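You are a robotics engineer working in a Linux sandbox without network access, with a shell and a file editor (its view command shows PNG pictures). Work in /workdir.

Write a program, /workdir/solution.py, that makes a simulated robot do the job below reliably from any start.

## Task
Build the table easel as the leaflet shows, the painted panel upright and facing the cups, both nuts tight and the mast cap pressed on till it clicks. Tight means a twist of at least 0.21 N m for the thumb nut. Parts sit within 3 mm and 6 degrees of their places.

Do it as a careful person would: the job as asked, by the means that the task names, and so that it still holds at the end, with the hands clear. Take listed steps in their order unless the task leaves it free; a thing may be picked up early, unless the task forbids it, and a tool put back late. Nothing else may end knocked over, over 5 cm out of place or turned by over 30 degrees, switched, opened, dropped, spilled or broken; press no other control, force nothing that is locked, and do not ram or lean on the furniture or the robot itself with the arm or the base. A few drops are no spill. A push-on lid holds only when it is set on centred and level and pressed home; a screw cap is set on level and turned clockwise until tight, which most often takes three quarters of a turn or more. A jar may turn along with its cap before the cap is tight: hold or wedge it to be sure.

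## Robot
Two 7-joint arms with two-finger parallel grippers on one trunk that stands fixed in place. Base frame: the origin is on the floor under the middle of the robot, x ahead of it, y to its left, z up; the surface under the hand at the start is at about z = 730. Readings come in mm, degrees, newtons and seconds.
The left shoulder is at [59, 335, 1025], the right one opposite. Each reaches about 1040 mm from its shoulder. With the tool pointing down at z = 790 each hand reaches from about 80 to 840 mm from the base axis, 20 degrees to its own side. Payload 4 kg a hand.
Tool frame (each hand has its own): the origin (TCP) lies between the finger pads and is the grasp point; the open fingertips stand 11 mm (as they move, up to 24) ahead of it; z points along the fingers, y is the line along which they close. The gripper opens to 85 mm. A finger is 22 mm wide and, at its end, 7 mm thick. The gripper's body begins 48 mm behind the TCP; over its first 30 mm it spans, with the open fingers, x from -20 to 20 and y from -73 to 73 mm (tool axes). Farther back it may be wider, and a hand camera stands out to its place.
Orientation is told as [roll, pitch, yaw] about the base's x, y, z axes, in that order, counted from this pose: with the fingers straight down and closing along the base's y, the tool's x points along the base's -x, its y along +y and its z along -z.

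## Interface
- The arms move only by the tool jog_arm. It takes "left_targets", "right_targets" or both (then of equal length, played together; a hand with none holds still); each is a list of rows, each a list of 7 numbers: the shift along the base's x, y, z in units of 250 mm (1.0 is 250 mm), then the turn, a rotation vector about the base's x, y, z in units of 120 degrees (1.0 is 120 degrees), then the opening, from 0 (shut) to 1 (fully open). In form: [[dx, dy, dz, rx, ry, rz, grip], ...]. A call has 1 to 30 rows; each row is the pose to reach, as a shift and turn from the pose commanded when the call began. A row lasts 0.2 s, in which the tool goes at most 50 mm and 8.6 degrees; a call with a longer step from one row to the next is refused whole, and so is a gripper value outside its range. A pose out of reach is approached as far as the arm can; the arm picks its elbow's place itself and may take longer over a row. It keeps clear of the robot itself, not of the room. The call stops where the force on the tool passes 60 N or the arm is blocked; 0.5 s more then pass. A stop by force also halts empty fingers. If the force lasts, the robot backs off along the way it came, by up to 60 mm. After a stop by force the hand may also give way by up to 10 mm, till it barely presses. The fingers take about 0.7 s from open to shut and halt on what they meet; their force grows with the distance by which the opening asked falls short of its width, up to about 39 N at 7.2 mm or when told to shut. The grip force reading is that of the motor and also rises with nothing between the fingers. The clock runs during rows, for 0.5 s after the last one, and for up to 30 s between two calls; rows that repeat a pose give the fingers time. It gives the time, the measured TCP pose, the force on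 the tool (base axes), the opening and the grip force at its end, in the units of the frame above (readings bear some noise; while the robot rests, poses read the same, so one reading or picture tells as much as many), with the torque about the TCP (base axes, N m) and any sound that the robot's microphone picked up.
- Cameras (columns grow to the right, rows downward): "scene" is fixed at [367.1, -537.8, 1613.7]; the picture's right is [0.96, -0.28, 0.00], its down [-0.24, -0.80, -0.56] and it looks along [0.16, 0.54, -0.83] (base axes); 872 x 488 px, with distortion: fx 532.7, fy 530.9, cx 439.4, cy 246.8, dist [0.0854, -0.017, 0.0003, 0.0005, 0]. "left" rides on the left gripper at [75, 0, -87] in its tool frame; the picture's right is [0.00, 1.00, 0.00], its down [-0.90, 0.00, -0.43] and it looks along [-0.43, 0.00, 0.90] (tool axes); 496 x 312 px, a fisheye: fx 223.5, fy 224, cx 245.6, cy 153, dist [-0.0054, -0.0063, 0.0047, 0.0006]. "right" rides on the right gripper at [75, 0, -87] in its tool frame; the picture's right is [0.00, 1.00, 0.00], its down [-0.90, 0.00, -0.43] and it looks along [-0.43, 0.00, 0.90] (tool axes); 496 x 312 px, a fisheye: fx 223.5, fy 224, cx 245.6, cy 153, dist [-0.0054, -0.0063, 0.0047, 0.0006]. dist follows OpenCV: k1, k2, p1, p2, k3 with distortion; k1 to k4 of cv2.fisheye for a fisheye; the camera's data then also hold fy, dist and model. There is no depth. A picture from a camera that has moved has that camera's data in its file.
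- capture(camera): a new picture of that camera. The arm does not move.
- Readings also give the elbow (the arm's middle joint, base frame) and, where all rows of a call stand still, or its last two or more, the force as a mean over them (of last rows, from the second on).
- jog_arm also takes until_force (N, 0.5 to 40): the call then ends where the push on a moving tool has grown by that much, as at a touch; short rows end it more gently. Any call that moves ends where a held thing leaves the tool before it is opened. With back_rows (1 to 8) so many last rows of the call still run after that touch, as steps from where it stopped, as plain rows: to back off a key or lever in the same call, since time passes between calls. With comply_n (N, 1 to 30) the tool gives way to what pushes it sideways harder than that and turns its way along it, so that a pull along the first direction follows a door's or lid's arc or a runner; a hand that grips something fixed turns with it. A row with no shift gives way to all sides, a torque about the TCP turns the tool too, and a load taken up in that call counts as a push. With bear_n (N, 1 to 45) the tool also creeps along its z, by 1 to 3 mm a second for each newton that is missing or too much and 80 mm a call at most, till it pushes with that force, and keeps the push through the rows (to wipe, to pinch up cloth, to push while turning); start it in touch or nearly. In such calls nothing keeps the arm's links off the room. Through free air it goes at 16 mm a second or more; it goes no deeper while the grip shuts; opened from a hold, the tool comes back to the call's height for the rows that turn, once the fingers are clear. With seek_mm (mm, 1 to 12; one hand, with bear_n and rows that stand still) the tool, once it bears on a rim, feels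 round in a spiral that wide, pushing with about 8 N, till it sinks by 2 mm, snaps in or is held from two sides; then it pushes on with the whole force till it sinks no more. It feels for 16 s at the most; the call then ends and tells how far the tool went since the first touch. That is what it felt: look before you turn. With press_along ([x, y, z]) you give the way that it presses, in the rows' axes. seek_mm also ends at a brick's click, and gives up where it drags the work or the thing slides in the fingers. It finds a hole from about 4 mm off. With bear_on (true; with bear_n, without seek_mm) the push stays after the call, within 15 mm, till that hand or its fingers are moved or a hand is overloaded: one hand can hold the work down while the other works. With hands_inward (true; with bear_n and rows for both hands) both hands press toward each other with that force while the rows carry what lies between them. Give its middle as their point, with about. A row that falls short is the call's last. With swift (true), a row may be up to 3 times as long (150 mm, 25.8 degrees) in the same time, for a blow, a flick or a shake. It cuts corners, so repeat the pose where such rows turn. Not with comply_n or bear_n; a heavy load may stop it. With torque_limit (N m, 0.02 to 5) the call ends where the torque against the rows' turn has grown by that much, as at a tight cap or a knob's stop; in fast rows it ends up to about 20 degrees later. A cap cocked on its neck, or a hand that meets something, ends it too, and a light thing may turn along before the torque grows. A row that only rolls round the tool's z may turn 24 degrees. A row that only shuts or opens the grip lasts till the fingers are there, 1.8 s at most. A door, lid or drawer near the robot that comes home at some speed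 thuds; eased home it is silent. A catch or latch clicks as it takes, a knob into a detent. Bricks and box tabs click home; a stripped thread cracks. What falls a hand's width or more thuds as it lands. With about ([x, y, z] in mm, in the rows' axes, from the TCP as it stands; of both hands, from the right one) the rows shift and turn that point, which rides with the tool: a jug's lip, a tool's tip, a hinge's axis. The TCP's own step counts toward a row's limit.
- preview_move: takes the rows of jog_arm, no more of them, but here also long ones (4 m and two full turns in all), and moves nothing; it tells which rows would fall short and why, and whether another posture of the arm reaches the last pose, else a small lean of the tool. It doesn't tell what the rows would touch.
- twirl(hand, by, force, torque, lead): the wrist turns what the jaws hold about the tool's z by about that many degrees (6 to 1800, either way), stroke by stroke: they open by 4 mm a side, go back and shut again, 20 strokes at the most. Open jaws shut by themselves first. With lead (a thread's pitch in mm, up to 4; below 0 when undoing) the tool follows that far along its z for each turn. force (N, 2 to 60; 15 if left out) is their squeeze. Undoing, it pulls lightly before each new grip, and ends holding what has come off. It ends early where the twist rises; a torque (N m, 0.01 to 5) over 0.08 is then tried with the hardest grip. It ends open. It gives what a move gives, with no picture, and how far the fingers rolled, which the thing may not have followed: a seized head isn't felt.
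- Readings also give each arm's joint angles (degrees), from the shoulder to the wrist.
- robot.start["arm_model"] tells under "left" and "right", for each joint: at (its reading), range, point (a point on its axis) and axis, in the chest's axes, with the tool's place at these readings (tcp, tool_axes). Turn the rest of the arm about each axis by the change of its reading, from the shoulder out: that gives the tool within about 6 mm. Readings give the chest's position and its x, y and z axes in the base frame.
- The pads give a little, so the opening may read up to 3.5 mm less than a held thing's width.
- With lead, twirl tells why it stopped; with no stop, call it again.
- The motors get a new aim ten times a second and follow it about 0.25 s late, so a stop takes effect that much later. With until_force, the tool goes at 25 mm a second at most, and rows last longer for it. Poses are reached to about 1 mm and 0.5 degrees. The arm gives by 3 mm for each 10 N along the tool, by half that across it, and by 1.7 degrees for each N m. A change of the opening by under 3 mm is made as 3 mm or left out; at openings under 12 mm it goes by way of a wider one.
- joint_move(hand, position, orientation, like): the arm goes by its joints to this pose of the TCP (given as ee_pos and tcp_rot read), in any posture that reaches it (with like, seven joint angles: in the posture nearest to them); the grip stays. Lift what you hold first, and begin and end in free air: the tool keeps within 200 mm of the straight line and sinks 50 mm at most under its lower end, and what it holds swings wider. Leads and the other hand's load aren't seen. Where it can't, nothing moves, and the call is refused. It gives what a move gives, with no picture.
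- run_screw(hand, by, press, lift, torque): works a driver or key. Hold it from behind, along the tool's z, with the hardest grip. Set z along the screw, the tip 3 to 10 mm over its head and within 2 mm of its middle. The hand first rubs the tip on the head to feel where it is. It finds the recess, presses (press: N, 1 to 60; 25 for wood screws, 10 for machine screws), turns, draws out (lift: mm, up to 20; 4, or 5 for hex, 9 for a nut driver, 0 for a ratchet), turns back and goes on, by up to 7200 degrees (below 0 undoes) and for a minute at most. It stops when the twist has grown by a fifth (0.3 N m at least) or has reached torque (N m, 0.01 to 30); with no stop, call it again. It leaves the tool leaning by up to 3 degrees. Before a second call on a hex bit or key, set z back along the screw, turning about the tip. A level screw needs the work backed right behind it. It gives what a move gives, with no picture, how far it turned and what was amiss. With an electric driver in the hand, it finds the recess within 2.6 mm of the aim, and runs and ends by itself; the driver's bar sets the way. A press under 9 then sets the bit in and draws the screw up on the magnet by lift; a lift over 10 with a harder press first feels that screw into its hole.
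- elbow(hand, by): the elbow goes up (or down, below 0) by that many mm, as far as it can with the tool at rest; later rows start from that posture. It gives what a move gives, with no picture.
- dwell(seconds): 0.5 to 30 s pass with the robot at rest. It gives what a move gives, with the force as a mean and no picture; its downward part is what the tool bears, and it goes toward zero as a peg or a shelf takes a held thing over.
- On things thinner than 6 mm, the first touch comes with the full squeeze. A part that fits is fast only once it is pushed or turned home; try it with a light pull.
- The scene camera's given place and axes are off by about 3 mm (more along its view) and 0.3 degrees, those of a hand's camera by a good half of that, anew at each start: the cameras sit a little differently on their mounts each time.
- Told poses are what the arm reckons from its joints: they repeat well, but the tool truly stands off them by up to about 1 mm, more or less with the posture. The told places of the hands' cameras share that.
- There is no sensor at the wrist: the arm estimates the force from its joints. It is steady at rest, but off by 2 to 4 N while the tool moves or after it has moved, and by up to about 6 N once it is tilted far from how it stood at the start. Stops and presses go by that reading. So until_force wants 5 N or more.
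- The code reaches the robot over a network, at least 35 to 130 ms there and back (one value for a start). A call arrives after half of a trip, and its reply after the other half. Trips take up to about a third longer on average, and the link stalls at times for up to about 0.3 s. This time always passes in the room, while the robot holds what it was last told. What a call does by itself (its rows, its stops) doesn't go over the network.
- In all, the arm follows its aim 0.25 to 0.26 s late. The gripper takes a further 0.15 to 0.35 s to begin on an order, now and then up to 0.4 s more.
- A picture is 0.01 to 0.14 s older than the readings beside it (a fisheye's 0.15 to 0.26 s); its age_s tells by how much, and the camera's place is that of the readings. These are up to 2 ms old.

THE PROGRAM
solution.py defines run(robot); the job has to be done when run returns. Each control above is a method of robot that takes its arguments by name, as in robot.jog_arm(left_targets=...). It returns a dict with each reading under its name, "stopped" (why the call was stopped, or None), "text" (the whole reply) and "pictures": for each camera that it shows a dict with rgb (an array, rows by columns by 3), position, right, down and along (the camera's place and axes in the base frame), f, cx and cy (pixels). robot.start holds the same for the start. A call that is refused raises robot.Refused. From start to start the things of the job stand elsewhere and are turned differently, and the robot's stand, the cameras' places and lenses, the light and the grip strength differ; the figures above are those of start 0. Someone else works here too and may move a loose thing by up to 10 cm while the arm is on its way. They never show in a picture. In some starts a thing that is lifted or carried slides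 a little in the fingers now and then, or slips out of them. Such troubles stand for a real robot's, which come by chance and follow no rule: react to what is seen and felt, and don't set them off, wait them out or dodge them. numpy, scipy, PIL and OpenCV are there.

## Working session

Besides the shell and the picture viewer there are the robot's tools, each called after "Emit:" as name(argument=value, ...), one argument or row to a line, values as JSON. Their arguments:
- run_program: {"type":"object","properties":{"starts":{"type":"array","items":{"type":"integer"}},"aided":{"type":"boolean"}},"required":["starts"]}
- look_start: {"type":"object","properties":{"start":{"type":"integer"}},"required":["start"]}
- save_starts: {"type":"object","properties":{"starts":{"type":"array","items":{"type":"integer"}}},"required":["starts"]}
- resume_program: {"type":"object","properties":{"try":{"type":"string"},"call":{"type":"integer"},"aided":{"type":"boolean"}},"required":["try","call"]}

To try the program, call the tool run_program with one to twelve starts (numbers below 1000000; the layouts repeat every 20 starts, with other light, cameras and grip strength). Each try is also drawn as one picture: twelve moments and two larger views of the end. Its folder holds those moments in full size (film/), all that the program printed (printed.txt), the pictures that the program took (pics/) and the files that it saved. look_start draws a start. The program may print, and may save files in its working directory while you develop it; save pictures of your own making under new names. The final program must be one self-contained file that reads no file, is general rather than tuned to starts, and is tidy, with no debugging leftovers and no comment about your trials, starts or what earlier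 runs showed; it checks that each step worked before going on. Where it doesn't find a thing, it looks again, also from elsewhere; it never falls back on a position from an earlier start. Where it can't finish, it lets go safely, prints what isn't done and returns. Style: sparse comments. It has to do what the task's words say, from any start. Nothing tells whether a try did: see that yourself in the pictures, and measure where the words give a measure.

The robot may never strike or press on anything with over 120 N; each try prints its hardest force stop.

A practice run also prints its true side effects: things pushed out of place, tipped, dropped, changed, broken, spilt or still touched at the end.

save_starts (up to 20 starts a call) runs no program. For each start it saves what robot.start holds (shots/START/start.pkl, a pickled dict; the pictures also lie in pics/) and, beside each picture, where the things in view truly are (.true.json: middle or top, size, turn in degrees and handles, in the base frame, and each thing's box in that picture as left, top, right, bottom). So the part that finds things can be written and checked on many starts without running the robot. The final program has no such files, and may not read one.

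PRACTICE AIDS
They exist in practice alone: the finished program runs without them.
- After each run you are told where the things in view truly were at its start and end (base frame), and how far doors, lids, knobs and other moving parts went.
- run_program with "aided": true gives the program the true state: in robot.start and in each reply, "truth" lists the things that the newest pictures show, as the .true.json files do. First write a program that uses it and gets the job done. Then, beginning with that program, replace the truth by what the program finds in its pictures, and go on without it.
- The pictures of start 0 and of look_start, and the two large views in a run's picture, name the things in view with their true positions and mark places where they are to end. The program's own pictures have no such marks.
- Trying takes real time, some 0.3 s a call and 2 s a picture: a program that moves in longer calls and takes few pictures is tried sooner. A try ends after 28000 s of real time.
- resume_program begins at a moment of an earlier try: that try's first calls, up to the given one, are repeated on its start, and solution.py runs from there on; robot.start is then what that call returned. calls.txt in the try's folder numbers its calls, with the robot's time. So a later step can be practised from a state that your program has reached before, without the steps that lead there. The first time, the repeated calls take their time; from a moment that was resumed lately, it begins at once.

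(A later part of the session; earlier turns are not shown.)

```bash
cd /workdir && sed -n 1,150p src/e_find.py && cat trial.py devrun.py ed.py
```

```text
# ---------------------------------------------------------------- finding things

LANDMARKS = ('mat', 'base', 'block', 'leaflet')
FLAT = doubt((8., 8., .05), (.02, .02, 8.))


def ground(points, things, ease=10.):
    """Height of the table, mat or easel base under the points."""
    height = np.full(points.shape[:-1], TABLE if things else MAT)
    for thing in things:
        if thing.kind in ('mat', 'base'):
            local = place(inv(thing.T), points)[..., :2] - thing.shape.middle[:2]
            inside = np.min(thing.shape.solids.half[0, :2] - np.abs(local), -1)
            share = ramp(inside, -ease, ease) if thing.kind == 'mat' else ramp(inside, 0, .1)
            height = np.maximum(height, TABLE + (thing.T[2, 3] - TABLE) * share)
    return height


def spread(rows, n):
    return rows[np.unique(np.linspace(0, len(rows) - 1, n).astype(int))] if len(rows) else rows


class Chart:
    """Pictures laid onto layers at even heights over the ground, as edge directions and colours."""
    LAYER = 8.

    def __init__(self, views, xs, ys, things, cell=3.):
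        self.views, self.cell, self.corner = views, cell, np.array([xs[0], ys[0]])
        self.points = grid(xs, ys, cell, 0.)
        self.points[..., 2] = ground(self.points, things)
        self.tall, self.maps = [t for t in things if t.middle[2] > MAT + 50], {}

    def sights(self, layer):
        """For each view: where the layer lies in it, and how much it counts there."""
        points = self.points + Z * layer * self.LAYER
        coarse = cv2.resize(points, None, fx=.25, fy=.25)
        for view in self.views:
            seen = view.shows(view.project(coarse))
            seen[seen] = view.clear(coarse[seen], self.tall)
            weight = cv2.blur(seen.astype(np.float32), (3, 3)) ** 3 / norm(coarse - view.T[:3, 3]) ** 3 * 1e7
            yield view, view.project(points), cv2.resize(weight.astype(np.float32), points.shape[1::-1])

    def layer(self, layer, colour):
        if layer not in self.maps:
            total, sums = .03, dict.fromkeys([*COLOURS, 'cos', 'sin'], 0)
            for view, uv, weight in self.sights(layer):
                image = view.sample(view.image, uv)
                gx, gy = (cv2.Sobel(image, -1, *order, scale=.125) for order in ((0, 1), (1, 0)))
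                xx, yy, xy = (np.einsum('ijk,ijk->ij', *pair) for pair in ((gx, gx), (gy, gy), (gx, gy)))
                share = weight / (xx + yy + 50)
                sums['cos'] += (xx - yy) * share
                sums['sin'] += 2 * xy * share
                for name, likeness in zip(COLOURS, view.likeness(COLOURS, uv)):
                    sums[name] += likeness * weight
                total += weight
            self.maps[layer] = {k: cv2.GaussianBlur(v / total, None, .8).astype(np.float16) for k, v in sums.items()}
        return self.maps[layer][colour].astype(np.float32)

    def match(self, terms, layers):
        """The weighted sum of the maps, each taken at its offset from every cell."""
        h, w = self.points.shape[:2]
        out = np.zeros((h, w), np.float32)
        for (x, y, z), colour, weight in terms:
            key = int(round(z / self.LAYER)), colour
            if key not in layers:
                layers[key] = self.layer(*key)
            i, j = int(round(x / self.cell)), int(round(y / self.cell))
            if abs(i) < h and abs(j) < w:
                source = layers[key][max(i, 0):h + min(i, 0), max(j, 0):w + min(j, 0)]
                out[max(-i, 0):h - max(i, 0), max(-j, 0):w - max(j, 0)] += source * np.float32(weight)
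        return out

    def guesses(self, kind, rest, free, count, headings=None):
        """The best places and headings for a kind that rests in the given way."""
        shape = SHAPES[kind]
        T = pose(-rest @ shape.middle * [1, 1, 0] - Z * (shape.hull @ rest[2]).min(), rest)
        if kind == 'mat':
            T = np.eye(4)
        if kind == 'washer':
            T = shifted(T, Z * 4)
        eye = place(inv(T), [-1500, 0, 2000] if kind in ('panel', 'leaflet') else Z * 3000)
        points, across, rims, _ = shape.outline(eye)
        edges = np.stack([place(T, points), unit(across @ rest.T * [1, 1, 0])], 1)
        faces = shape.faces[(np.sum(shape.faces[:, 1] * unit(eye - shape.faces[:, 0]), 1) > .3), 0]
        inside, colour = place(T, faces[~shape.hides(eye, faces)]), shape.colour
        outside = edges[rims, 0] + edges[rims, 1] * 5
        outside = outside[~shape.hides(eye, place(inv(T), outside * [1, 1, 0]))]
        if kind == 'panel':
            inside, colour = place(T, WHEEL[WHEEL[:, 1] > WHEEL[:, 2] - .5] * 41 + [-2, 0, 75]), 'paint'
        edges, inside, outside = (spread(a[a.reshape(len(a), -1)[:, 2] < 85], n) for a, n in ((edges, 44), (inside, 20), (outside, 20)))
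        if headings is None:
            alike = 1 if kind in ROUND and abs(rest[2, 2]) > .99 else RESTS[kind][2]
            headings = np.arange(0, alike, np.clip(np.degrees(2.5 * self.cell / shape.radius), 2, 30))
        best, heading, layers = np.full(free.shape, -9.), np.zeros(free.shape), {}
        for a in headings:
            R = rot(Z * a)
            terms = [(p, colour, .5 / len(inside)) for p in inside @ R.T]
            terms += [(p, colour, -.3 / len(outside)) for p in outside @ R.T]
            for p, (x, y, _) in edges @ R.T:
                terms += [(p, 'cos', (x * x - y * y) / len(edges)), (p, 'sin', 2 * x * y / len(edges))]
            worth = self.match(terms, layers)
            heading[worth > best] = a
            best = np.maximum(best, worth)
        best[~free] = -9
        found = []
        for _ in range(count):
            at = np.unravel_index(best.argmax(), best.shape)
            if best[at] < .12 or found and best[at] < .5 * found[0][0]:
                break
            found.append((best[at], Thing(kind, pose(self.points[at], rot(Z * heading[at])) @ T)))
            best[norm(self.points - self.points[at]) < max(12, .15 * shape.radius)] = -9
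        return found


def best_views(thing, views, others, count):
    def worth(view):
        points = place(thing.T, spread(thing.shape.hull, 24))
        seen = view.shows(view.project(points))
        seen[seen] = view.clear(points[seen], [t for t in others if t is not thing])
        return np.sum(seen / norm(points - view.T[:3, 3]))
    return [v for v in sorted(views, key=worth, reverse=True)[:count] if worth(v) > 0]


def support(thing, views, others):
    """The length of a thing's edges that the pictures bear out, and the length that they should show."""
    sums = np.zeros(2)
    for view in views:
        points, across, rims, _ = thing.outline(view, others)
        if len(points):
            found, strength, scale = view.edges(place(thing.T, points), across @ thing.T[:3, :3].T, 2.5)
            weight = np.minimum(scale * thing.shape.step, 4) * np.where(rims, 1, .6)
            sums += [weight @ (ramp(strength, 2, 7) * np.exp(-(found / (.7 + .25 * scale)) ** 2)), weight.sum()]
    return sums


def tint(thing, views, others):
    """The share of a thing's visible surface that has its colour."""
    shape, sums = thing.shape, np.array([.2, .5])
    for view in views:
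        eye = place(inv(thing.T), view.T[:3, 3])
        faces = shape.faces[np.sum(shape.faces[:, 1] * unit(eye - shape.faces[:, 0]), 1) > .3, 0]
        # The panel's edges are bare wood.
        faces = place(thing.T, faces[~shape.hides(eye, faces) & ((thing.kind != 'panel') | (faces[:, 0] < -1.9))])
        faces = faces[view.shows(view.project(faces)) & view.clear(faces, [t for t in others if t is not thing])]
        if len(faces):
            weight = (300 / norm(thing.middle - view.T[:3, 3])) ** 2
            sums += [view.likeness([shape.colour], view.project(faces))[0].sum() * weight, len(faces) * weight]
    return sums[0] / sums[1]
G=globals(); exec(open('/workdir/devrun.py').read(), G)
n=_START.get(round(robot.start['left_ee_pos'][0],1))
log('start',n)
# exec'd at the beginning of run() in dev builds: state dumps, tracebacks
import pickle as _pk, traceback as _tb, time as _tm, resource as _rs
_START={485.8:0,510.0:1,478.2:2,537.3:3,444.1:4,489.9:5,482.6:6,493.1:7,509.9:8,453.8:9,454.6:10,449.4:11,433.2:12,487.6:13,523.0:14,486.1:15,501.3:16,517.5:18,483.2:19}
def _dump(b,tag):
    st=dict(t=b.reply['t'],things=[(t.kind,t.T,t.checked,t.fallen) for t in b.things],fitted={k:b.things.index(t) for k,t in b.fitted.items() if t in b.things},
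        arms=[(a.aim,a.grip,a.mount.error,a.mount.grey,a.mount.patch) for a in b.arms],shots=getattr(b,'shots',-1))
    with open('states.pkl','ab') as f: _pk.dump((tag,st),f)
def _load(b,path,tag):
    with open(path,'rb') as f:
        while True:
            k,st=_pk.load(f)
            if k==tag: break
    b.things=[]
    for kind,T,c,fa in st['things']:
        t=Thing(kind,T); t.checked,t.fallen=c,fa; b.things.append(t)
    b.fitted={k:b.things[i] for k,i in st['fitted'].items()}; b.mat,b.base=b.things[:2]
    for a,(aim,g,e,grey,patch) in zip(b.arms,st['arms']): a.aim,a.grip,a.mount.error,a.mount.grey,a.mount.patch=aim,g,e,grey,patch
    b.shots=st['shots']
_fit0=Builder.fit
def _fit(s,step):
    _dump(s,step); log('== %s t=%.1f cpu=%.0f mem=%d'%(step,s.reply['t'],_tm.process_time(),_rs.getrusage(0).ru_maxrss/1024)); return _fit0(s,step)
Builder.fit=_fit
_build0=Builder.build
def _build(s):
    try: return _build0(s)
    except Failed: raise
    except Exception: log(_tb.format_exc()); raise Failed('crash')
Builder.build=_build
def P(f): return '/workdir/src/'+[n for n in __import__('os').listdir('/workdir/src') if n.startswith(f)][0]
def sub(f,a,b,n=1):
    f=P(f); s=open(f).read(); assert s.count(a)>=1,(f,a); open(f,'w').write(s.replace(a,b) if n==0 else s.replace(a,b,n))
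def cut(f,a,b,new):
    f=P(f); s=open(f).read(); i=s.index(a); j=s.index(b,i+1); open(f,'w').write(s[:i]+new+s[j:])
```

```bash
cd /workdir && sed -n 150,300p src/e_find.py; sed -n 100,115p src/d_view.py; sed -n 95,190p src/f_arm.py
```

```text
    return sums[0] / sums[1]


def merit(thing, views, others):
    """Near 0.8 for a thing that is plainly there, under 0.4 for one that is not."""
    shown, due = support(thing, views, others)
    return shown / (due + 20) * ramp(tint(thing, views, others), .05, .35)


def update(thing, views, others, near, far, prior=None, riders=(), jumps=(), credible=lambda T: True):
    """Fits a thing near its expected pose, unless the pictures clearly show that it has moved. Tells whether it has."""
    group, prior = (thing, *riders), thing.T if prior is None else prior
    links, about = [inv(thing.T) @ t.T for t in group], thing.shape.middle

    def settle(T):
        for part, link in zip(group, links):
            part.T = squared(T @ link)

    def fit(start, reaches, trust):
        # A thing that looks a little too small seems to lie farther off, which is no real shift.
        depth = np.r_[.02 * (place(prior, about) - views[-1].T[:3, 3]), 0, 0, 0]
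        lenient = np.linalg.inv(np.linalg.inv(trust) + np.outer(depth, depth))
        settle(start)
        refine(thing, views, others, reaches, lenient, prior, riders)
        shown, due = sum(support(part, views, others) for part in group)
        miss = np.linalg.solve(trust, lenient @ offset(thing.T, prior, about))
        return shown - .3 * due - miss @ far @ miss, due, miss @ near @ miss, nudged(prior, miss, place(prior, about))

    worth, due, surprise, T = fit(thing.T, (4, 3, 2, 1.5), near)
    better, _, _, moved = max((fit(start, (8, 6, 4, 3, 2, 1.5), far) for start in (T, *jumps)), key=lambda f: f[0])
    changed = (better > worth + .08 * due + 6 or surprise > 14 and better > worth - 3) and credible(moved)
    if changed: log('   moved', thing.kind, round(worth), round(better), round(due), round(surprise), offset(moved, prior, thing.shape.middle).round(1))  # dev
    settle(moved if changed else T)
    return changed


def resemblance(kind, old, was, view, T):
    """The share of the edges of a thing in an old picture that a new one shows alike, given its poses in both."""
    points, across, _, _ = Thing(kind, was).outline(old)
    if not len(points):
        return 0.
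    (a, first, _), (b, second, _) = (v.edges(place(P, points), across @ P[:3, :3].T, 2.5) for v, P in ((old, was), (view, T)))
    weight = ramp(first, 3, 8)
    return weight @ (ramp(second, 2, 5) * np.exp(-((a - b) / .7) ** 2)) / (weight.sum() + 3)


def overlap(thing, others):
    """The share of a thing that lies inside others or under the table."""
    points = place(thing.T, thing.shape.faces[:, 0] - thing.shape.faces[:, 1] * 1.5)
    inside = points[:, 2] < TABLE - 1
    for other in others:
        if other is not thing and norm(other.middle - thing.middle) < other.shape.radius + thing.shape.radius:
            inside |= other.shape.holds(place(inv(other.T), points))
    return inside.mean()


def variants(thing, fallen):
    """Poses that a first fit may have been taken for."""
    x, y, z = thing.T[:3, :3].T
    turns = {'ledge': [y * 15, y * -15, Z * 180], 'rail': [y * a for a in (20, -20, 90, -90, 180) if fallen or (rot(y * a) @ z)[2] > -.4],
             'clamp': [x * 20, x * -20, y * 15, y * -15, Z * 180]}.get(thing.kind, [])
    if thing.kind in ('upright', 'mast', 'peg'):
        turns = [Z * 180] + [z * 90] * fallen
    if thing.kind in ('nut', 'cap', 'cup'):
        axes = [Z, -Z, -z] + [n * np.sin(a) + Z * np.cos(a) for a, k in ((.5, 6), (1, 9), (1.57, 12), (2.2, 6)) for n in circle(k)]
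        turns = [rotvec(swing(z, axis)) for axis in axes if fallen or axis[2] > -.3]
    return [Thing(thing.kind, turned(thing.T, turn, thing.middle)) for turn in turns]


def trust_in(thing):
    if thing.kind == 'washer':
        return doubt(5., 2.)
    return FLAT if thing.kind in LANDMARKS else doubt(5., 15.)


def levelled(thing, things, fallen=False):
    """The thing lying flat on the ground, if it all but does."""
    R, hull = thing.T[:3, :3], place(thing.T, thing.shape.hull)
    floor = ground(hull, [t for t in things if t is not thing], .1)
    k = np.abs(R[2]).argmax()
    up = R[:, k] * np.sign(R[2, k])
    if thing.kind in ROUND and k != 2:
        # Without its cradle a peg rests on its tip.
        up = unit(unit(Z - R[:, 2] * R[2, 2]) - R[:, 2] * .14 * (thing.kind == 'peg' and (fallen or thing.fallen)))
    if angle(up, Z) > 18 or thing.kind == 'panel' or np.ptp(floor) > 1 and thing.kind != 'ledge':
        return None
    flat = Thing(thing.kind, turned(thing.T, rotvec(swing(up, Z)), thing.middle))
    sunk = floor.max() - place(flat.T, thing.shape.hull)[:, 2].min()
    flat.T = shifted(flat.T, Z * (sunk + 8 * (thing.kind == 'washer' and sunk < -4)))
    return flat if -3 < flat.middle[2] - thing.middle[2] < (3 if thing.kind == 'washer' else 6) else None


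def polish(thing, views, things, fallen=False):
    """Tries other ways in which a thing may lie, and keeps the one that explains the most."""
    others = [t for t in things if t is not thing]
    views = best_views(thing, views, others, 5)

    def worth(fit):
        shown, due = support(fit, views, others)
        return (shown - .4 * due) * (1 - 3 * overlap(fit, others))

    fits = variants(thing, fallen)
    for fit in fits:
        refine(fit, views, others, (4, 3, 2), doubt(3., 12.))
    fits = [Thing(thing.kind, thing.T)] + sorted(fits, key=worth)[-4:]
    for fit in fits:
        refine(fit, views, others, (3, 2.5, 2, 1.5, 1.5), trust_in(fit))
    best = max(fits, key=worth)
    flat = levelled(best, others, fallen)
    if flat:
        refine(flat, views, others, (3, 2, 1.5), FLAT)
    thing.T = flat.T if flat and (worth(flat) > .8 * worth(best) or gap(flat.T, best.T)[1] < 3) else best.T


def landmark(chart, kind, things, headings=None):
    """The mat, the easel's base or the leaflet, or None."""
    free = chart.points[..., 2] < TABLE + 6 if kind == 'leaflet' else chart.points[..., 2] > 0
    for likely, thing in chart.guesses(kind, RESTS[kind][0][0], free, 1, headings):
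        log(kind, round(likely, 2), thing.middle)  # dev
        if likely > (.45 if kind == 'leaflet' else .58):
            refine(thing, best_views(thing, chart.views, things, 6), things, (7, 6, 5, 4, 3, 2, 1.5), FLAT)
            return thing


def search(chart, kind, count, things, fallen=False):
    """Up to `count` more things of a kind that the chart's pictures show."""
    free = np.ones(chart.points.shape[:2], bool)
    standing = Solids.join(t.shape.solids.moved(t.T) for t in things if t.kind not in ('mat', 'base'))
    for i in range(len(standing)):
        free &= standing[i:i + 1].distance(chart.points.reshape(-1, 3) + Z * 7).reshape(free.shape) > 2
    usual, odd, _ = RESTS[kind]
    guesses = [g for rest in usual + odd * fallen for g in chart.guesses(kind, rest, free, count + 3)]
    guesses = sorted(guesses, key=lambda g: -g[0])[:count * len(usual + odd * fallen) + 3]
    fits = []
    for likely, thing in guesses:
        views = best_views(thing, chart.views, things, 5)
        refine(thing, views, things, (6, 5, 4, 3, 2, 1.5), trust_in(thing))
        fits.append((likely + merit(thing, views, things) - overlap(thing, things), likely, thing))
    tried = []
    for rank, likely, thing in sorted(fits, key=lambda f: -f[0]):
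        if rank < .65 or len(tried) > count + 1 or sum(worth > .65 for worth, _, _ in tried) >= count:
            break
        if all(norm(thing.middle - t.middle) > 6 or worth < .5 for worth, _, t in tried):
            polish(thing, chart.views, things, fallen)
            tried.append((merit(thing, best_views(thing, chart.views, things, 5), things) - overlap(thing, things), likely, thing))
    found = []
    for worth, likely, thing in sorted(tried, key=lambda f: -f[0] - .5 * f[1]):
        if worth > .4 and worth + likely > 1 and len(found) < count and overlap(thing, found) < .05:
            found.append(thing)
    log(kind, *[(round(w, 2), round(k, 2), *t.middle.astype(int).tolist(), int(angle(t.T[:3, 2], Z)), t in found) for w, k, t in tried])  # dev
    return found
            colours = colours[colours[:, 1] > np.log(50)]
            warmth = colours[:, 0] - colours[:, 2]
            usual = np.quantile(warmth, .2) if self.mount.grey is None else self.mount.grey[0] - self.mount.grey[2]
            colours = colours[np.abs(warmth - usual) < .1]
            if len(colours) > 30:
                self.mount.grey = np.median(colours, 0)
        return self.mount.grey

    def likeness(self, colours, uv):
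        rgb = self.sample(self.rgb, uv).reshape(*uv.shape[:-1], 3)
        r, g, b = np.moveaxis(np.log(rgb + np.float32(8)) - self.grey.astype(np.float32), -1, 0)
        warm, red = r - b, (r - g) / np.maximum(r - b, .1)
        glare = {'wood': ((rgb[..., 0] > 243) & (warm > .08)) * np.float32(.8),
                 'brass': (rgb[..., 1] > 235) * (.3 + .7 * ramp(warm, .3, .6))}
        return [np.maximum(COLOURS[k](g, warm, red), glare.get(k, 0)) for k in colours]

        self.thing = self.plan = self.hold = self.seat = self.source = self.glimpse = None
        self.read(start)
        self.lenses = [inv(self.at) @ camera_pose(start['pictures'][name])]
        self.aim, self.grip = self.at, 85.
        self.rest = pose([460, 510 * self.side, 1100], rot(Z * 60 * self.side) @ DOWN)
        self.home = self.follow(np.radians([-35, 20, -30, 95, 10, 70, 120]), [self.rest] * 4)[-1]

    def read(self, reply):
        def value(key):
            return np.array(reply[f'{self.name}_{key}'], float)
        self.at = pose(value('ee_pos'), Rotation.from_euler('xyz', value('tcp_rot'), degrees=True).as_matrix() @ DOWN)
        self.q, self.opening = np.radians(value('joint angles')), float(value('opening'))
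        self.force, self.moment = value('ft_force'), value('moment')

    def forward(self, q):
        R, t, points, axes = np.eye(3), np.zeros(3), np.zeros((7, 3)), np.zeros((7, 3))
        for i, turn in enumerate(self.axes * (q - self.zero)[:, None]):
            points[i], axes[i] = R @ self.points[i] + t, R @ self.axes[i]
            R = R @ cv2.Rodrigues(turn)[0]
            t = points[i] - R @ self.points[i]
        return pose(t, R) @ self.tool, points, axes

    def follow(self, q, poses):
        """The postures in which the arm takes the poses, as far as it can."""
        postures = []
        T, points, axes = self.forward(q)
        for goal in poses:
            for _ in range(12):
                miss = np.r_[(goal[:3, 3] - T[:3, 3]) / 1000, cv2.Rodrigues(goal[:3, :3] @ T[:3, :3].T)[0].ravel()]
                if norm(miss[:3]) < .002 and norm(miss[3:]) < .006:
                    break
                J = np.hstack([cross(axes, T[:3, 3] - points) / 1000, axes]).T
                step = J.T @ np.linalg.solve(J @ J.T + 1e-4 * np.eye(6), miss)
                q = q + step * min(1, .4 / np.abs(step).max())
                T, points, axes = self.forward(q)
            else:
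                break
            if self.slack(q) < 1 or points[3, 1] * self.side < 0 or points[3, 0] < 0:
                break
            postures.append(q)
        return postures

    def slack(self, q):
        return np.degrees(np.minimum(q - self.low, self.high - q).min())

    def at_ease(self, q):
        """Whether a posture at the resting pose is near the usual one."""
        return q is not None and np.abs(q - self.home)[3:6].max() < .45 and abs(q[2] - self.home[2]) < .9

    def stretch(self, T):
        return norm(T[..., :3, 3] - WRIST * T[..., :3, 2] - self.shoulder)

    def within_reach(self, T, far=REACH - 15, near=280.):
        """The pose, shifted on the level till the wrist is neither too far from the shoulder nor too near."""
        out = T[:3, 3] - WRIST * T[:3, 2] - self.shoulder
        level = np.clip(norm(out[:2]), *np.sqrt(np.maximum(np.square([near, far]) - out[2] ** 2, 0)))
        return shifted(T, unit(out * [1, 1, 0]) * (level - norm(out[:2])))

    def bulk(self):
        points = self.forward(self.q)[1]
        wrist = place(self.at, -Z * WRIST)
        links = [(self.shoulder, points[3], 80), (points[3], wrist, 80), (wrist, place(self.at, Z * 40), 125)]
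        return Solids.of([rod(r, 0, norm(b - a), a, unit(b - a)) for a, b, r in links])

    def takes(self, q, poses, room):
        """The last posture, if the arm can follow the poses with its forearm clear."""
        postures = self.follow(q, poses)
        if len(postures) == len(poses) and self.slack(postures[-1]) > 4:
            balls = np.vstack([beads(self.forward(p)[1][3], place(T, -Z * WRIST), 60) for p, T in zip(postures[::-2], poses[::-2])])
            if not room.touches(balls[:, :3], balls[:, 3]):
                return postures[-1]

    def route(self, q, A, B, balls, room, then=()):
        """A clear way from A to B over whatever stands between, and the last posture once it has gone on through `then`."""
        onward = chain([B, *then])
        ends = self.stretch(A), self.stretch(B)
        for out, spin in itertools.product((0, 70), (0, min(SIDES, key=lambda s: len(glide(A, B, s))))):
            blind, (C, D) = 0, (backed(T, out) for T in (A, B))
            for rise in (0, 40, 90, 150, 220, 290):
                c, d = (shifted(T, Z * max(0, min(C[2, 3], D[2, 3]) + rise - T[2, 3])) for T in (C, D))
                up, down = ([T for P, Q in zip(leg, leg[1:]) if gap(P, Q)[0] for T in between(P, Q, 45)] for leg in ((A, C, c), (d, D, B)))
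                path = up + up[-1:] + glide(c, d, spin) + [d] * bool(down) + down
                path = [self.within_reach(T, max(REACH - 15, *ends), min(300, *ends)) for T in path]
                path = chain([A, *path], 49.5, 8.5)
                fine = np.array(chain([A, *path], 16, 4.2))
                away = np.min([norm(fine[:, :3, 3] - T[:3, 3]) + 80 * norm(norm(fine[:, :3, :3] - T[:3, :3])) for T in (A, B)], 0)
                if room.admits(balls, fine, np.minimum(away / 4, 11)):
                    end = self.takes(q, path, room)
                    if end is not None and onward:
                        end = self.takes(end, onward, room)
                    if end is not None:
                        return path, end
                    blind += 1
                    if blind > 1:
                        break
        return None, None
```

```bash
cd /workdir && cat t43.py t41.py t45.py t32.py lg.sh anom.sh; ls runs | tail -15
```

```text
from nv import *
for r in sys.argv[1:]:
    V=notes(r); old={}; line=[]
    for v in V:
        ups=[q for q in v.truth or [] if 'upright' in q['name'] and q['centre'][2]>840]
        for q in v.truth or []:
            if 'peg' in q['name'] and 790<q['centre'][2]<805:
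                u=[p for p in ups if abs(p['centre'][1]-q['centre'][1])<4]
                if u and abs(q['centre'][0]-u[0]['centre'][0])<14:
                    k='L' if q['centre'][1]>np.mean([p['centre'][1] for p in ups]) else 'R'; d=q['centre'][0]-u[0]['centre'][0]
                    if len(ups)==2 and old.get(k)!=d: line.append('%s#%d %s%+d'%(v.tag[:4],v.number,k,d)); old[k]=d
    print(r[4:],' | '.join(line))
from nv import *
for r in sys.argv[1:]:
    V=notes(r); print(r); old=None; line=[]
    for v in V:
        g={}
        for q in v.truth or []:
            for k,nm in (('R','easel cross rail'),('M','short mast'),('C','panel clamp'),('K','mast cap'),('P','painted panel')):
                if q['name']==nm or k=='P' and 'panel' in q['name'] and 'clamp' not in q['name']:
                    if q['centre'][2]>870: g[k]='%s%d/%d'%(k,q['centre'][0],q['tilt'])
        if 'M' in g:
            s=' '.join(g[k] for k in 'RMCKP' if k in g)
            if s!=old: line.append('%s:%s'%(v.tag[:5],s))
            old=s
    print(' | '.join(line))
from nv import *
import glob
rows={}
for r in sorted(os.listdir('runs')):
    if not r.startswith(('020','021','024')) or not os.path.exists('runs/%s/notes.pkl'%r): continue
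    for v in notes(r):
        if v.tag in('done','take','again','inspect') and v.focus:
            t=v.focus[0]; others=[o for o in v.things if o is not t]
            s,d=support(t,[v],others); tn=tint(t,[v],others)
            eye=place(inv(t.T),v.T[:3,3]); F=t.shape.faces; f=F[np.sum(F[:,1]*unit(eye-F[:,0]),1)>.3,0]; f=place(t.T,f[~t.shape.hides(eye,f)]); f=f[v.shows(v.project(f))&v.clear(f,others)]
            if len(f)<3: continue
            c=np.median(np.log(v.sample(v.rgb,v.project(f)).reshape(-1,3)+8)-v.grey,0)
            rows.setdefault((t.kind,v.tag if v.tag in('done','take') else 'other'),[]).append((s/(d+20),d,tn,c[1],c[0]-c[2],merit(t,[v],others)))
np.set_printoptions(precision=2,suppress=True,linewidth=200)
for k in sorted(rows):
    a=np.array(rows[k]); print(k,len(a),'edge',np.percentile(a[:,0],[0,5,50]),'due',np.percentile(a[:,1],[0,50]).round(),'tint',np.percentile(a[:,2],[0,5,50]),'merit',np.percentile(a[:,5],[0,5]), *(('light',np.percentile(a[:,3],[0,5,50,100]),'warm',np.percentile(a[:,4],[0,50,100])) if k[0]=='washer' else ()))
from nv import *
for r in sys.argv[1:]:
    V=notes(r); last={}
    for v in V:
        for q in v.truth or []:
            if q['centre'][2]>775: last[q['name'],round(q['centre'][1]/30) if any(k in q['name'] for k in('upright','nut','washer','cup','peg')) else 0]=(v.number,q)
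    print(r)
    for k,(n,q) in last.items():
        if any(s in k[0] for s in ('panel','mast','ledge','rail')): print('  ',n,{a:b for a,b in q.items() if a not in('box','size')})
#!/bin/bash
# lg.sh RUN [from-pattern]: compact log
awk -v p="${2:-==}" 'index($0,p){on=1} on' runs/$1/log.txt | grep -v 'every row is in reach' | cut -c1-${3:-230}
#!/bin/bash
# anom.sh RUN_start* : anomalies per step
for d in "$@"; do echo "## $d"; awk '/^==/{s=$2 $3; next} /moved|not there|misfit|again|STOP|blocked|caught|recover|restage|no easel|home True|shown|pressed|heard|END|Error|slip/ && !/torque grew/ && !/heard.*snap/{ if (s!=p) printf "\n%s ", s; p=s; gsub(/ +/," "); printf "|%s", substr($0,1,W)} END{print ""}' W=${W:-64} runs/$d/log.txt; done
023_start11
023_start19
023_start5
024_start12
024_start13
024_start15
024_start16
024_start17
024_start18
024_start2
024_start23
024_start29
024_start34
024_start6
024_start7
```

```bash
cd /workdir && python3 t43.py 024_start2 024_start7 024_start16 024_start6 024_start12 024_start13 024_start15 024_start18 024_start23 024_start29 024_start34 | cut -c1-330; sed -n 1,94p src/f_arm.py
```

```text
start2 prob#37 R-4 | done#38 R-2 | prob#44 L-5 | done#45 L-3 | angl#50 R-3 | angl#50 L-4 | done#80 R-4 | tigh#81 R-3 | angl#93 R-4 | done#94 R-3 | prob#99 R-1 | prob#99 L-2 | sigh#100 R-3 | sigh#100 L-4
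start7 prob#27 R-3 | done#28 R-2 | prob#34 L-5 | done#35 L-3 | angl#40 R-3 | tigh#65 L-4 | angl#78 L-3 | done#79 L-4 | done#92 L-3 | face#122 L-4
start16 prob#36 R-7 | prob#37 R-4 | done#38 R-3 | prob#44 L-2 | done#73 R-4 | tigh#74 R-3 | tigh#74 L-1 | sigh#80 L-2 | done#81 R-4 | done#81 L-3 | tigh#82 L-2 | angl#87 R-3 | angl#87 L-3 | done#88 R-4 | done#88 L-2 | prob#97 R-3 | prob#97 L-3 | done#98 R-4 | done#98 L-2 | angl#109 R-3 | done#122 R-4 | face#131 L-3
start6 prob#31 R-5 | done#32 R-3 | prob#38 L-4 | done#39 L-3 | tigh#81 R-2 | tigh#81 L-1 | no e#85 L-2 | done#94 L-3 | angl#100 L-2 | sigh#104 L-3 | prob#107 L-2 | watc#111 L-3 | done#122 L-2 | done#129 L-3 | done#135 L-2
start12 prob#40 R-3 | done#41 R-6 | prob#47 L-6 | done#48 L-5 | angl#53 R-7 | angl#53 L-4 | done#84 L-5 | tigh#85 L-4
start13 prob#27 R-4 | done#28 R-3 | prob#34 L-5 | done#35 L-3 | angl#40 L-4 | tigh#78 R-2 | done#84 R-3 | sigh#87 R-2 | prob#89 R-3 | watc#94 R-2 | face#126 R-3
start15 prob#27 R-3 | done#28 R-2 | prob#34 L-4 | done#35 L-3 | angl#40 R-3 | angl#40 L-2 | sigh#53 L-3 | sigh#54 R-4 | sigh#57 R-3 | sigh#67 R-4 | done#81 R-3 | tigh#82 L-2 | angl#110 R-2 | done#111 R-3
start18 prob#40 R-3 | prob#47 R-2 | prob#47 L-13 | prob#48 L-5 | done#49 L-4 | angl#54 R-3 | done#55 L-3 | done#65 L-4 | tigh#78 L-3 | done#118 L-2 | done#124 L-3
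start23 prob#35 R-5 | done#36 R-3 | prob#42 L-5 | done#43 L-3 | angl#48 R-4 | done#54 L-6 | done#71 R-3 | tigh#79 R-2 | tigh#79 L-7 | angl#84 R-3 | angl#84 L-6 | done#85 R-2 | done#85 L-7 | angl#105 L-6 | done#127 L-7
start29 prob#34 R-2 | prob#41 L-2 | done#54 R-3 | done#54 L-3 | angl#90 R-2 | angl#90 L-2 | done#91 R-3 | done#91 L-3 | prob#96 R+0 | prob#96 L+0 | sigh#97 R-3 | sigh#97 L-3 | prob#98 R-2 | prob#98 L-2 | done#100 R-3 | done#100 L-3 | done#106 L-2 | done#134 L-3
start34 prob#49 R-5 | prob#56 L-3 | done#57 L-2 | done#63 R-4 | done#63 L-3 | tigh#88 L-4 | done#96 L-5 | tigh#97 L-4


# ---------------------------------------------------------------- an arm's reach and bulk

WRIST, REACH, STANDOFF = 309.5, 732., 55.


def beads(start, end, radius):
    n = int(np.ceil(norm(np.subtract(end, start)) / radius)) + 1
    return np.column_stack([np.linspace(start, end, n), np.full(n, radius)])


def packed(x, y, z):
    """Rows of centre and radius: balls that fill a block, and points on its corners."""
    T, half, _ = box(x, y, z)
    r = half.min()
    centres = itertools.product(*[np.linspace(r - h, h - r, int(np.ceil((h - r) * 1.4 / r)) + 1) for h in half])
    corners = np.array(list(itertools.product(SIDES, repeat=3))) * half
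    return np.vstack([[(*c, r) for c in centres], np.c_[corners, np.zeros(8)]]) + np.r_[T[:3, 3], 0]


@functools.lru_cache(None)
def hand_balls(width):
    """The gripper, its camera and the wrist as balls, each as large as it has to be kept clear."""
    w, t = width / 2, tip(width)
    pad = packed(10.5, (w, w + 7), (t - 37.5, t - .7))
    links = np.vstack([packed(7, (w + 6, w + 13), (t - 45, t - 7)), packed(14, (w + 5, w + 30), (t - 57, t - 42)),
                       *[beads((x, w + 26, t - 48), (x, 62, -78), 8) for x in (-5, 5)],
                       *[beads((x, w + 7, t - 47), (x, 13, -80), 6) for x in (-13.5, 13.5)]]) + [0, 0, 0, .7]
    finger = np.vstack([pad, links])
    body = np.vstack([packed(20, 42, (-100, -50)), packed((-56, -28), 20, (-122, -84)), packed((66, 100), 16, (-118, -84)),
                      packed((38, 78), 48, (-176, -136)), beads((0, 0, -125), (0, 0, -290), 47), [(0, 0, -WRIST, 62)]])
    return np.vstack([finger, finger * [1, -1, 1, 1], body + [0, 0, 0, 3]])


def load_balls(thing, hold):
    points = np.vstack([spread(thing.shape.hull, 120), spread(thing.shape.faces[:, 0], 120)])
    return np.c_[place(hold, points), np.zeros(len(points))]


class Room:
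    """What must not be touched."""

    def __init__(self, things, extra=()):
        self.groups = [t.shape.bulk.moved(t.T) for t in things] + list(extra)
        self.bounds = []
        for g in self.groups:
            size = np.einsum('mij,mj->mi', np.abs(g.T[:, :3, :3]), g.half)
            self.bounds.append([(g.T[:, :3, 3] - size).min(0), (g.T[:, :3, 3] + size).max(0)])
        self.bounds = np.reshape(self.bounds, (-1, 2, 3))

    def touches(self, points, radii):
        low, high = points - radii[:, None], points + radii[:, None]
        if low[:, 2].min() < TABLE:
            return True
        for i in np.flatnonzero((self.bounds[:, 0] < high.max(0)).all(1) & (self.bounds[:, 1] > low.min(0)).all(1)):
            near = ((high > self.bounds[i, 0]) & (low < self.bounds[i, 1])).all(1)
            if near.any() and (self.groups[i].distance(points[near]) < radii[near, None]).any():
                return True
        return False

    def admits(self, balls, poses, margins=0.):
        poses, margins = np.array(poses), np.broadcast_to(margins, len(poses))
        for k in range(0, len(poses), 6):
            T = poses[k:k + 6]
            points = balls[:, :3] @ T[:, :3, :3].transpose(0, 2, 1) + T[:, None, :3, 3]
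            if self.touches(points.reshape(-1, 3), (balls[:, 3] + margins[k:k + 6, None]).ravel()):
                return False
        return True


def backed(T, distance=STANDOFF):
    return shifted(T, -T[:3, 2] * distance)


def glide(A, B, spin=0):
    """Poses after A up to B. The tool swings the short way and rolls `spin` whole turns more than it has to."""
    lean = rotvec(swing(A[:3, 2], B[:3, 2]))
    x = B[:3, 0] @ rot(lean) @ A[:3, :3]
    roll = np.degrees(np.arctan2(x[1], x[0])) + 360 * spin
    d = B[:3, 3] - A[:3, 3]
    n = int(max(1, np.ceil(norm(d) / 45), np.ceil(np.hypot(norm(lean), roll) / 8.2)))
    return [pose(A[:3, 3] + d * k, rot(lean * k) @ A[:3, :3] @ rot(Z * roll * k)) for k in np.arange(1, n + 1) / n]


class Arm:
    def __init__(self, start, name):
        self.name, self.side = name, 1 if name == 'left' else -1
        model, chest = start['arm_model'][name], pose(start['chest position'], np.transpose(start['chest axes']))
        self.zero, (self.low, self.high) = np.radians(model['at']), np.radians(np.transpose(model['range']))
        self.points, self.axes = place(chest, model['point']), unit(np.array(model['axis']) @ chest[:3, :3].T)
        self.tool = squared(chest @ pose(model['tcp'], np.transpose(model['tool_axes'])))
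        self.shoulder = place(chest, [59, 335 * self.side, 0])
        self.mount = Mount()
```

```bash
cd /workdir && ./lg.sh 024_start2 "('rail" 210 | head -32; ./lg.sh 024_start29 "('rail" 210 | head -24; sed -n 1,60p src/a_geom.py | grep -n "^def" ; grep -n "^def" src/a_geom.py | tail -12
```

```text
== ('rail', 0) t=308.1 cpu=58 mem=178
318 inspect #[52, 53] rail m0.83 e[ 0.4  0.1 -0.2] t31/30
restage rail left w26 [ 0.  0. 11.] c5.3 (z[-0.  -0.3 -1. ] x[-1.  0.  0.] s540) (z[ 0. -0. -1.] x[ 0.  1. -0.] s438) (40, 40)
324 take #[54] rail m0.79 e[ 0.3 -0.1 -0.2] t30/30 [-0.1 -0.2  0.   1.1 -0.  -0. ]
   grip 26.0 26 [ 0.39  0.35  0.25  0.14 -0.12 -0.2 ]
334 stage #[56] rail m0.64 e[ 0.3 -1.5 -2. ] t0/1
340 inspect #[57] rail m0.90 e[ 0.1  0.  -0. ] t0/0
plan ('rail', 0) left w26 [ 0.  0. 11.] c5.3 (z[ 0.  0. -1.] x[0. 1. 0.] s437) (z[ 0.  0. -1.] x[0. 1. 0.] s623) (40, 40)
342 take #[58] rail m0.89 e[ 0.1 -0.4 -0. ] t0/0 [-0.  -0.4  0.  -0.   0.  -0. ]
   grip 26.0 26 [ 0.21 -0.19 -0.02 -0.18  0.1  -0.13]
350 sight #[60] rail m0.76 e[ 0.  -0.8  0.6] t0/0 upright m0.00 e[ 0.8 -0.7 -0. ] t0/0 upright m0.00 e[ 1.  -0.7  0. ] t0/0 hold [-0.3  0.1 -0.2 -0.  -0.2 -0.2] site [-0.1 -0.1 -0.   0.   0.   0.1]
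352 sight #[61] rail m0.60 e[0.4 0.7 2.8] t0/0 upright m0.00 e[ 0.5 -0.7 -0. ] t0/0 upright m0.50 e[ 0.7 -0.9  0. ] t0/0 hold [ 1.2 -0.1  1.  -0.   0.   0.1] site [-0.4 -0.2  0.   0.   0.   0.1]
   caught -2.6 [-0.8  1.3  0.8]
   caught -2.5 [-0.7  1.4  0.1]
360 sight #[62] rail m0.61 e[0.1 0.4 2.6] t0/0 upright m0.00 e[ 0.4 -0.3 -0. ] t0/0 upright m0.39 e[ 0.8 -0.6 -0. ] t0/0 hold [ 0.  0.  0. -0.  0.  0.] site [ 0.   0.4 -0.   0.   0.  -0.1]
   home False left 2.8 off [ 1.5 -0.   0. ] [-0.6  3.5  6.7] [-0.46  0.29  0.  ]
   home False left 2.8 off [1.3 0.1 0. ] [-0.6  3.3  6.7] [-0.45  0.28  0.01]
370 done #[63] rail m0.79 e[ 0.2 -0.6  0.1] t0/0 [ 0.6 -1.1  0.1 -0.1 -0.   0. ]
== ('washer', -1) t=370.3 cpu=64 mem=180
plan ('washer', -1) left w22 [0. 0. 2.] c16.6 (z[ 0.  0. -1.] x[-0.9  0.4  0. ] s518) (z[ 0. -0. -1.] x[-0.9  0.4 -0. ] s662) (35.99999999017753, 35.99999999017753)
380 take #[64] washer m0.68 e[ 0.7 -0.7 -0.6] t0/0 [0.2 0.2 0.  0.  0.  0. ]
   grip 20.5 21.999999990177525 [ 0.11 -0.15  0.57  0.27 -0.06 -0.15]
   slip? 0.72 0.50 [ 0.8 -0.3 -0.5 -0.  -0.1  0. ]
389 sight #[66] washer m0.00 e[ 0.4 -0.1 -0.8] t0/0 upright m0.56 e[ 0.6 -0.4 -0. ] t0/0 hold [ 0.1 -0.   0.2 -0.  -0.2 -0. ] site [ 0.  0. -0.  0.  0.  0.]
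391 sight #[67] washer m0.00 e[ 0.3 -0.4 -0.6] t0/0 upright m0.63 e[ 0.8 -0.6 -0. ] t0/0 hold [ 0.1 -0.   0.   0.   0.1 -0. ] site [ 0.1 -0.1 -0.   0.   0.   0. ]
   home False left -1.1 off [-0.2 -0.1 -0. ] [0.3 2.1 2.4] [-0.33  0.05  0.11]
398 done #[68] washer m0.65 e[-0.1 -0.3 -0. ] t0/0 [-0.7  0.3 -0.  -0.  -0.   0. ]
== ('washer', 1) t=397.5 cpu=65 mem=183
plan ('washer', 1) left w22 [-0.38 -3.98  2.  ] c16.5 (z[ 0.  0. -1.] x[-0.8  0.6  0. ] s559) (z[ 0. -0. -1.] x[-0.8  0.6 -0. ] s615) (35.99999998377986, 35.99999998377986)
401 take #[69] washer m0.67 e[ 0.5 -0.2 -0.4] t0/0 [-0.1  0.6 -0.   0.  -0.   0. ]
   grip 21.6 21.999999983779862 [-0.2  -0.25  0.77 -0.05  0.1   0.04]
419 sight #[71] washer m0.00 e[-0.3 -0.7 -0.5] t0/0 upright m0.51 e[ 0.9 -1.1  0. ] t0/0 hold [ 0.2 -0.   0.2  0.  -0.2 -0. ] site [ 0.6 -0.3  0.   0.   0.   0. ]
== ('rail', 0) t=292.1 cpu=45 mem=175
plan ('rail', 0) left w26 [ 0.  0. 11.] c5.3 (z[ 0.  0. -1.] x[-1.  0. -0.] s548) (z[-0. -0. -1.] x[ 0.  1. -0.] s666) (40, 40)
299 take #[55] rail m0.80 e[-2.  -0.7  0.7] t0/0 [-2.  -0.8 -0.2 -0.   0.1  0.1]
   grip 26.0 26 [0.28 0.16 0.15 0.04 0.05 0.01]
309 sight #[57] rail m0.40 e[-0.9  2.3  3.3] t0/1 upright m0.00 e[-1.6  0.6  0. ] t0/0 upright m0.00 e[-1.7  0.6 -0. ] t0/0 hold [ 1.  -0.   0.9 -0.   0.  -0.1] site [-1.1  0.5  0.   0.   0.   0.1]
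   slip? 0.80 0.53 [-0.1 -1.1 -2.  -0.2 -0.  -0. ]
311 sight #[58] rail m0.41 e[-0.9  1.7  3.5] t0/1 upright m0.00 e[-1.3  0.4  0. ] t0/0 upright m0.27 e[-1.1 -0.2 -0. ] t0/0 hold [ 0.  -0.  -0.   0.  -0.2 -0. ] site [ 0.6 -0.7 -0.   0.   0.  -0.2]
   caught -3.4 [-0.7 -0.3  0.1]
   caught -3.5 [-0.6 -0.5 -0.7]
   slip? 0.83 0.59 [-0.  -1.3 -2.2  0.4 -0.1 -0.1]
319 sight #[59] rail m0.45 e[-0.3  2.1  3.1] t1/1 upright m0.00 e[-1.2  0.4  0. ] t0/0 upright m0.30 e[-0.8 -0.3 -0. ] t0/0 hold [ 0.   0.1 -0.   0.  -0.3 -0.1] site [ 0.2 -0.1 -0.   0.   0.  -0.1]
   miss [ 0.78 -0.11  0.73 -0.37 -0.47  0.05]
   caught -3.3 [-0.9 -0.6 -0.8]
   miss [ 1.52 -0.06  0.63 -0.07 -0.48  0.05]
   caught -3.2 [ 0.  -0.4 -1.5]
   miss [-1.13 -0.15  0.93  0.04  0.12 -0.05]
   caught -3.4 [-0.2 -1.3  0. ]
   slip? 0.80 0.57 [-0.1 -1.4 -2.1  0.5 -0.1 -0.2]
331 sight #[60] rail m0.51 e[-0.9  2.3  3.1] t0/0 upright m0.00 e[-1.2  0.8  0. ] t0/0 upright m0.33 e[-1.1 -0.  -0. ] t0/0 hold [ 0.   0.  -0.1 -0.   0.3 -0.1] site [-0.1  0.3 -0.   0.   0.   0.1]
   home True left 3.3 off [1.1 1.2 0. ] [-0.8 -0.3 -0.2] [ 0.06 -0.07  0.09]
   home False left 3.4 off [1.3 1.2 0. ] [-2.4  0.4  5.3] [-0.01 -0.18  0.05]
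342 done #[61] rail m0.67 e[-1.6  0.7 -0. ] t0/0 [ 0.4 -0.5  0.  -0.   0.  -0.1]
== ('washer', -1) t=341.6 cpu=48 mem=175
plan ('washer', -1) left w22 [0. 0. 2.] c18.4 (z[ 0.1 -0.1 -1. ] x[-0.7  0.7 -0.1] s510) (z[ 0.1 -0.1 -1. ] x[-0.9  0.5 -0.1] s662) (35.99999998424071, 35.99999998424071)
18:def log(*a): print(*a, file=LOG)  # dev
26:def norm(v):
30:def unit(v):
35:def cross(a, b):
39:def rot(vector):
43:def rotvec(R):
47:def angle(a, b):
51:def swing(a, b):
59:def pose(p=(0, 0, 0), R=np.eye(3)):
47:def angle(a, b):
51:def swing(a, b):
59:def pose(p=(0, 0, 0), R=np.eye(3)):
65:def squared(T):
70:def inv(T):
74:def place(T, points):
78:def shifted(T, d):
82:def turned(T, vector, about=None):
88:def gap(A, B):
94:def grid(xs, ys, step, z):
99:def between(A, B, mm=48., degrees=8.2):
106:def chain(poses, *limits):
```

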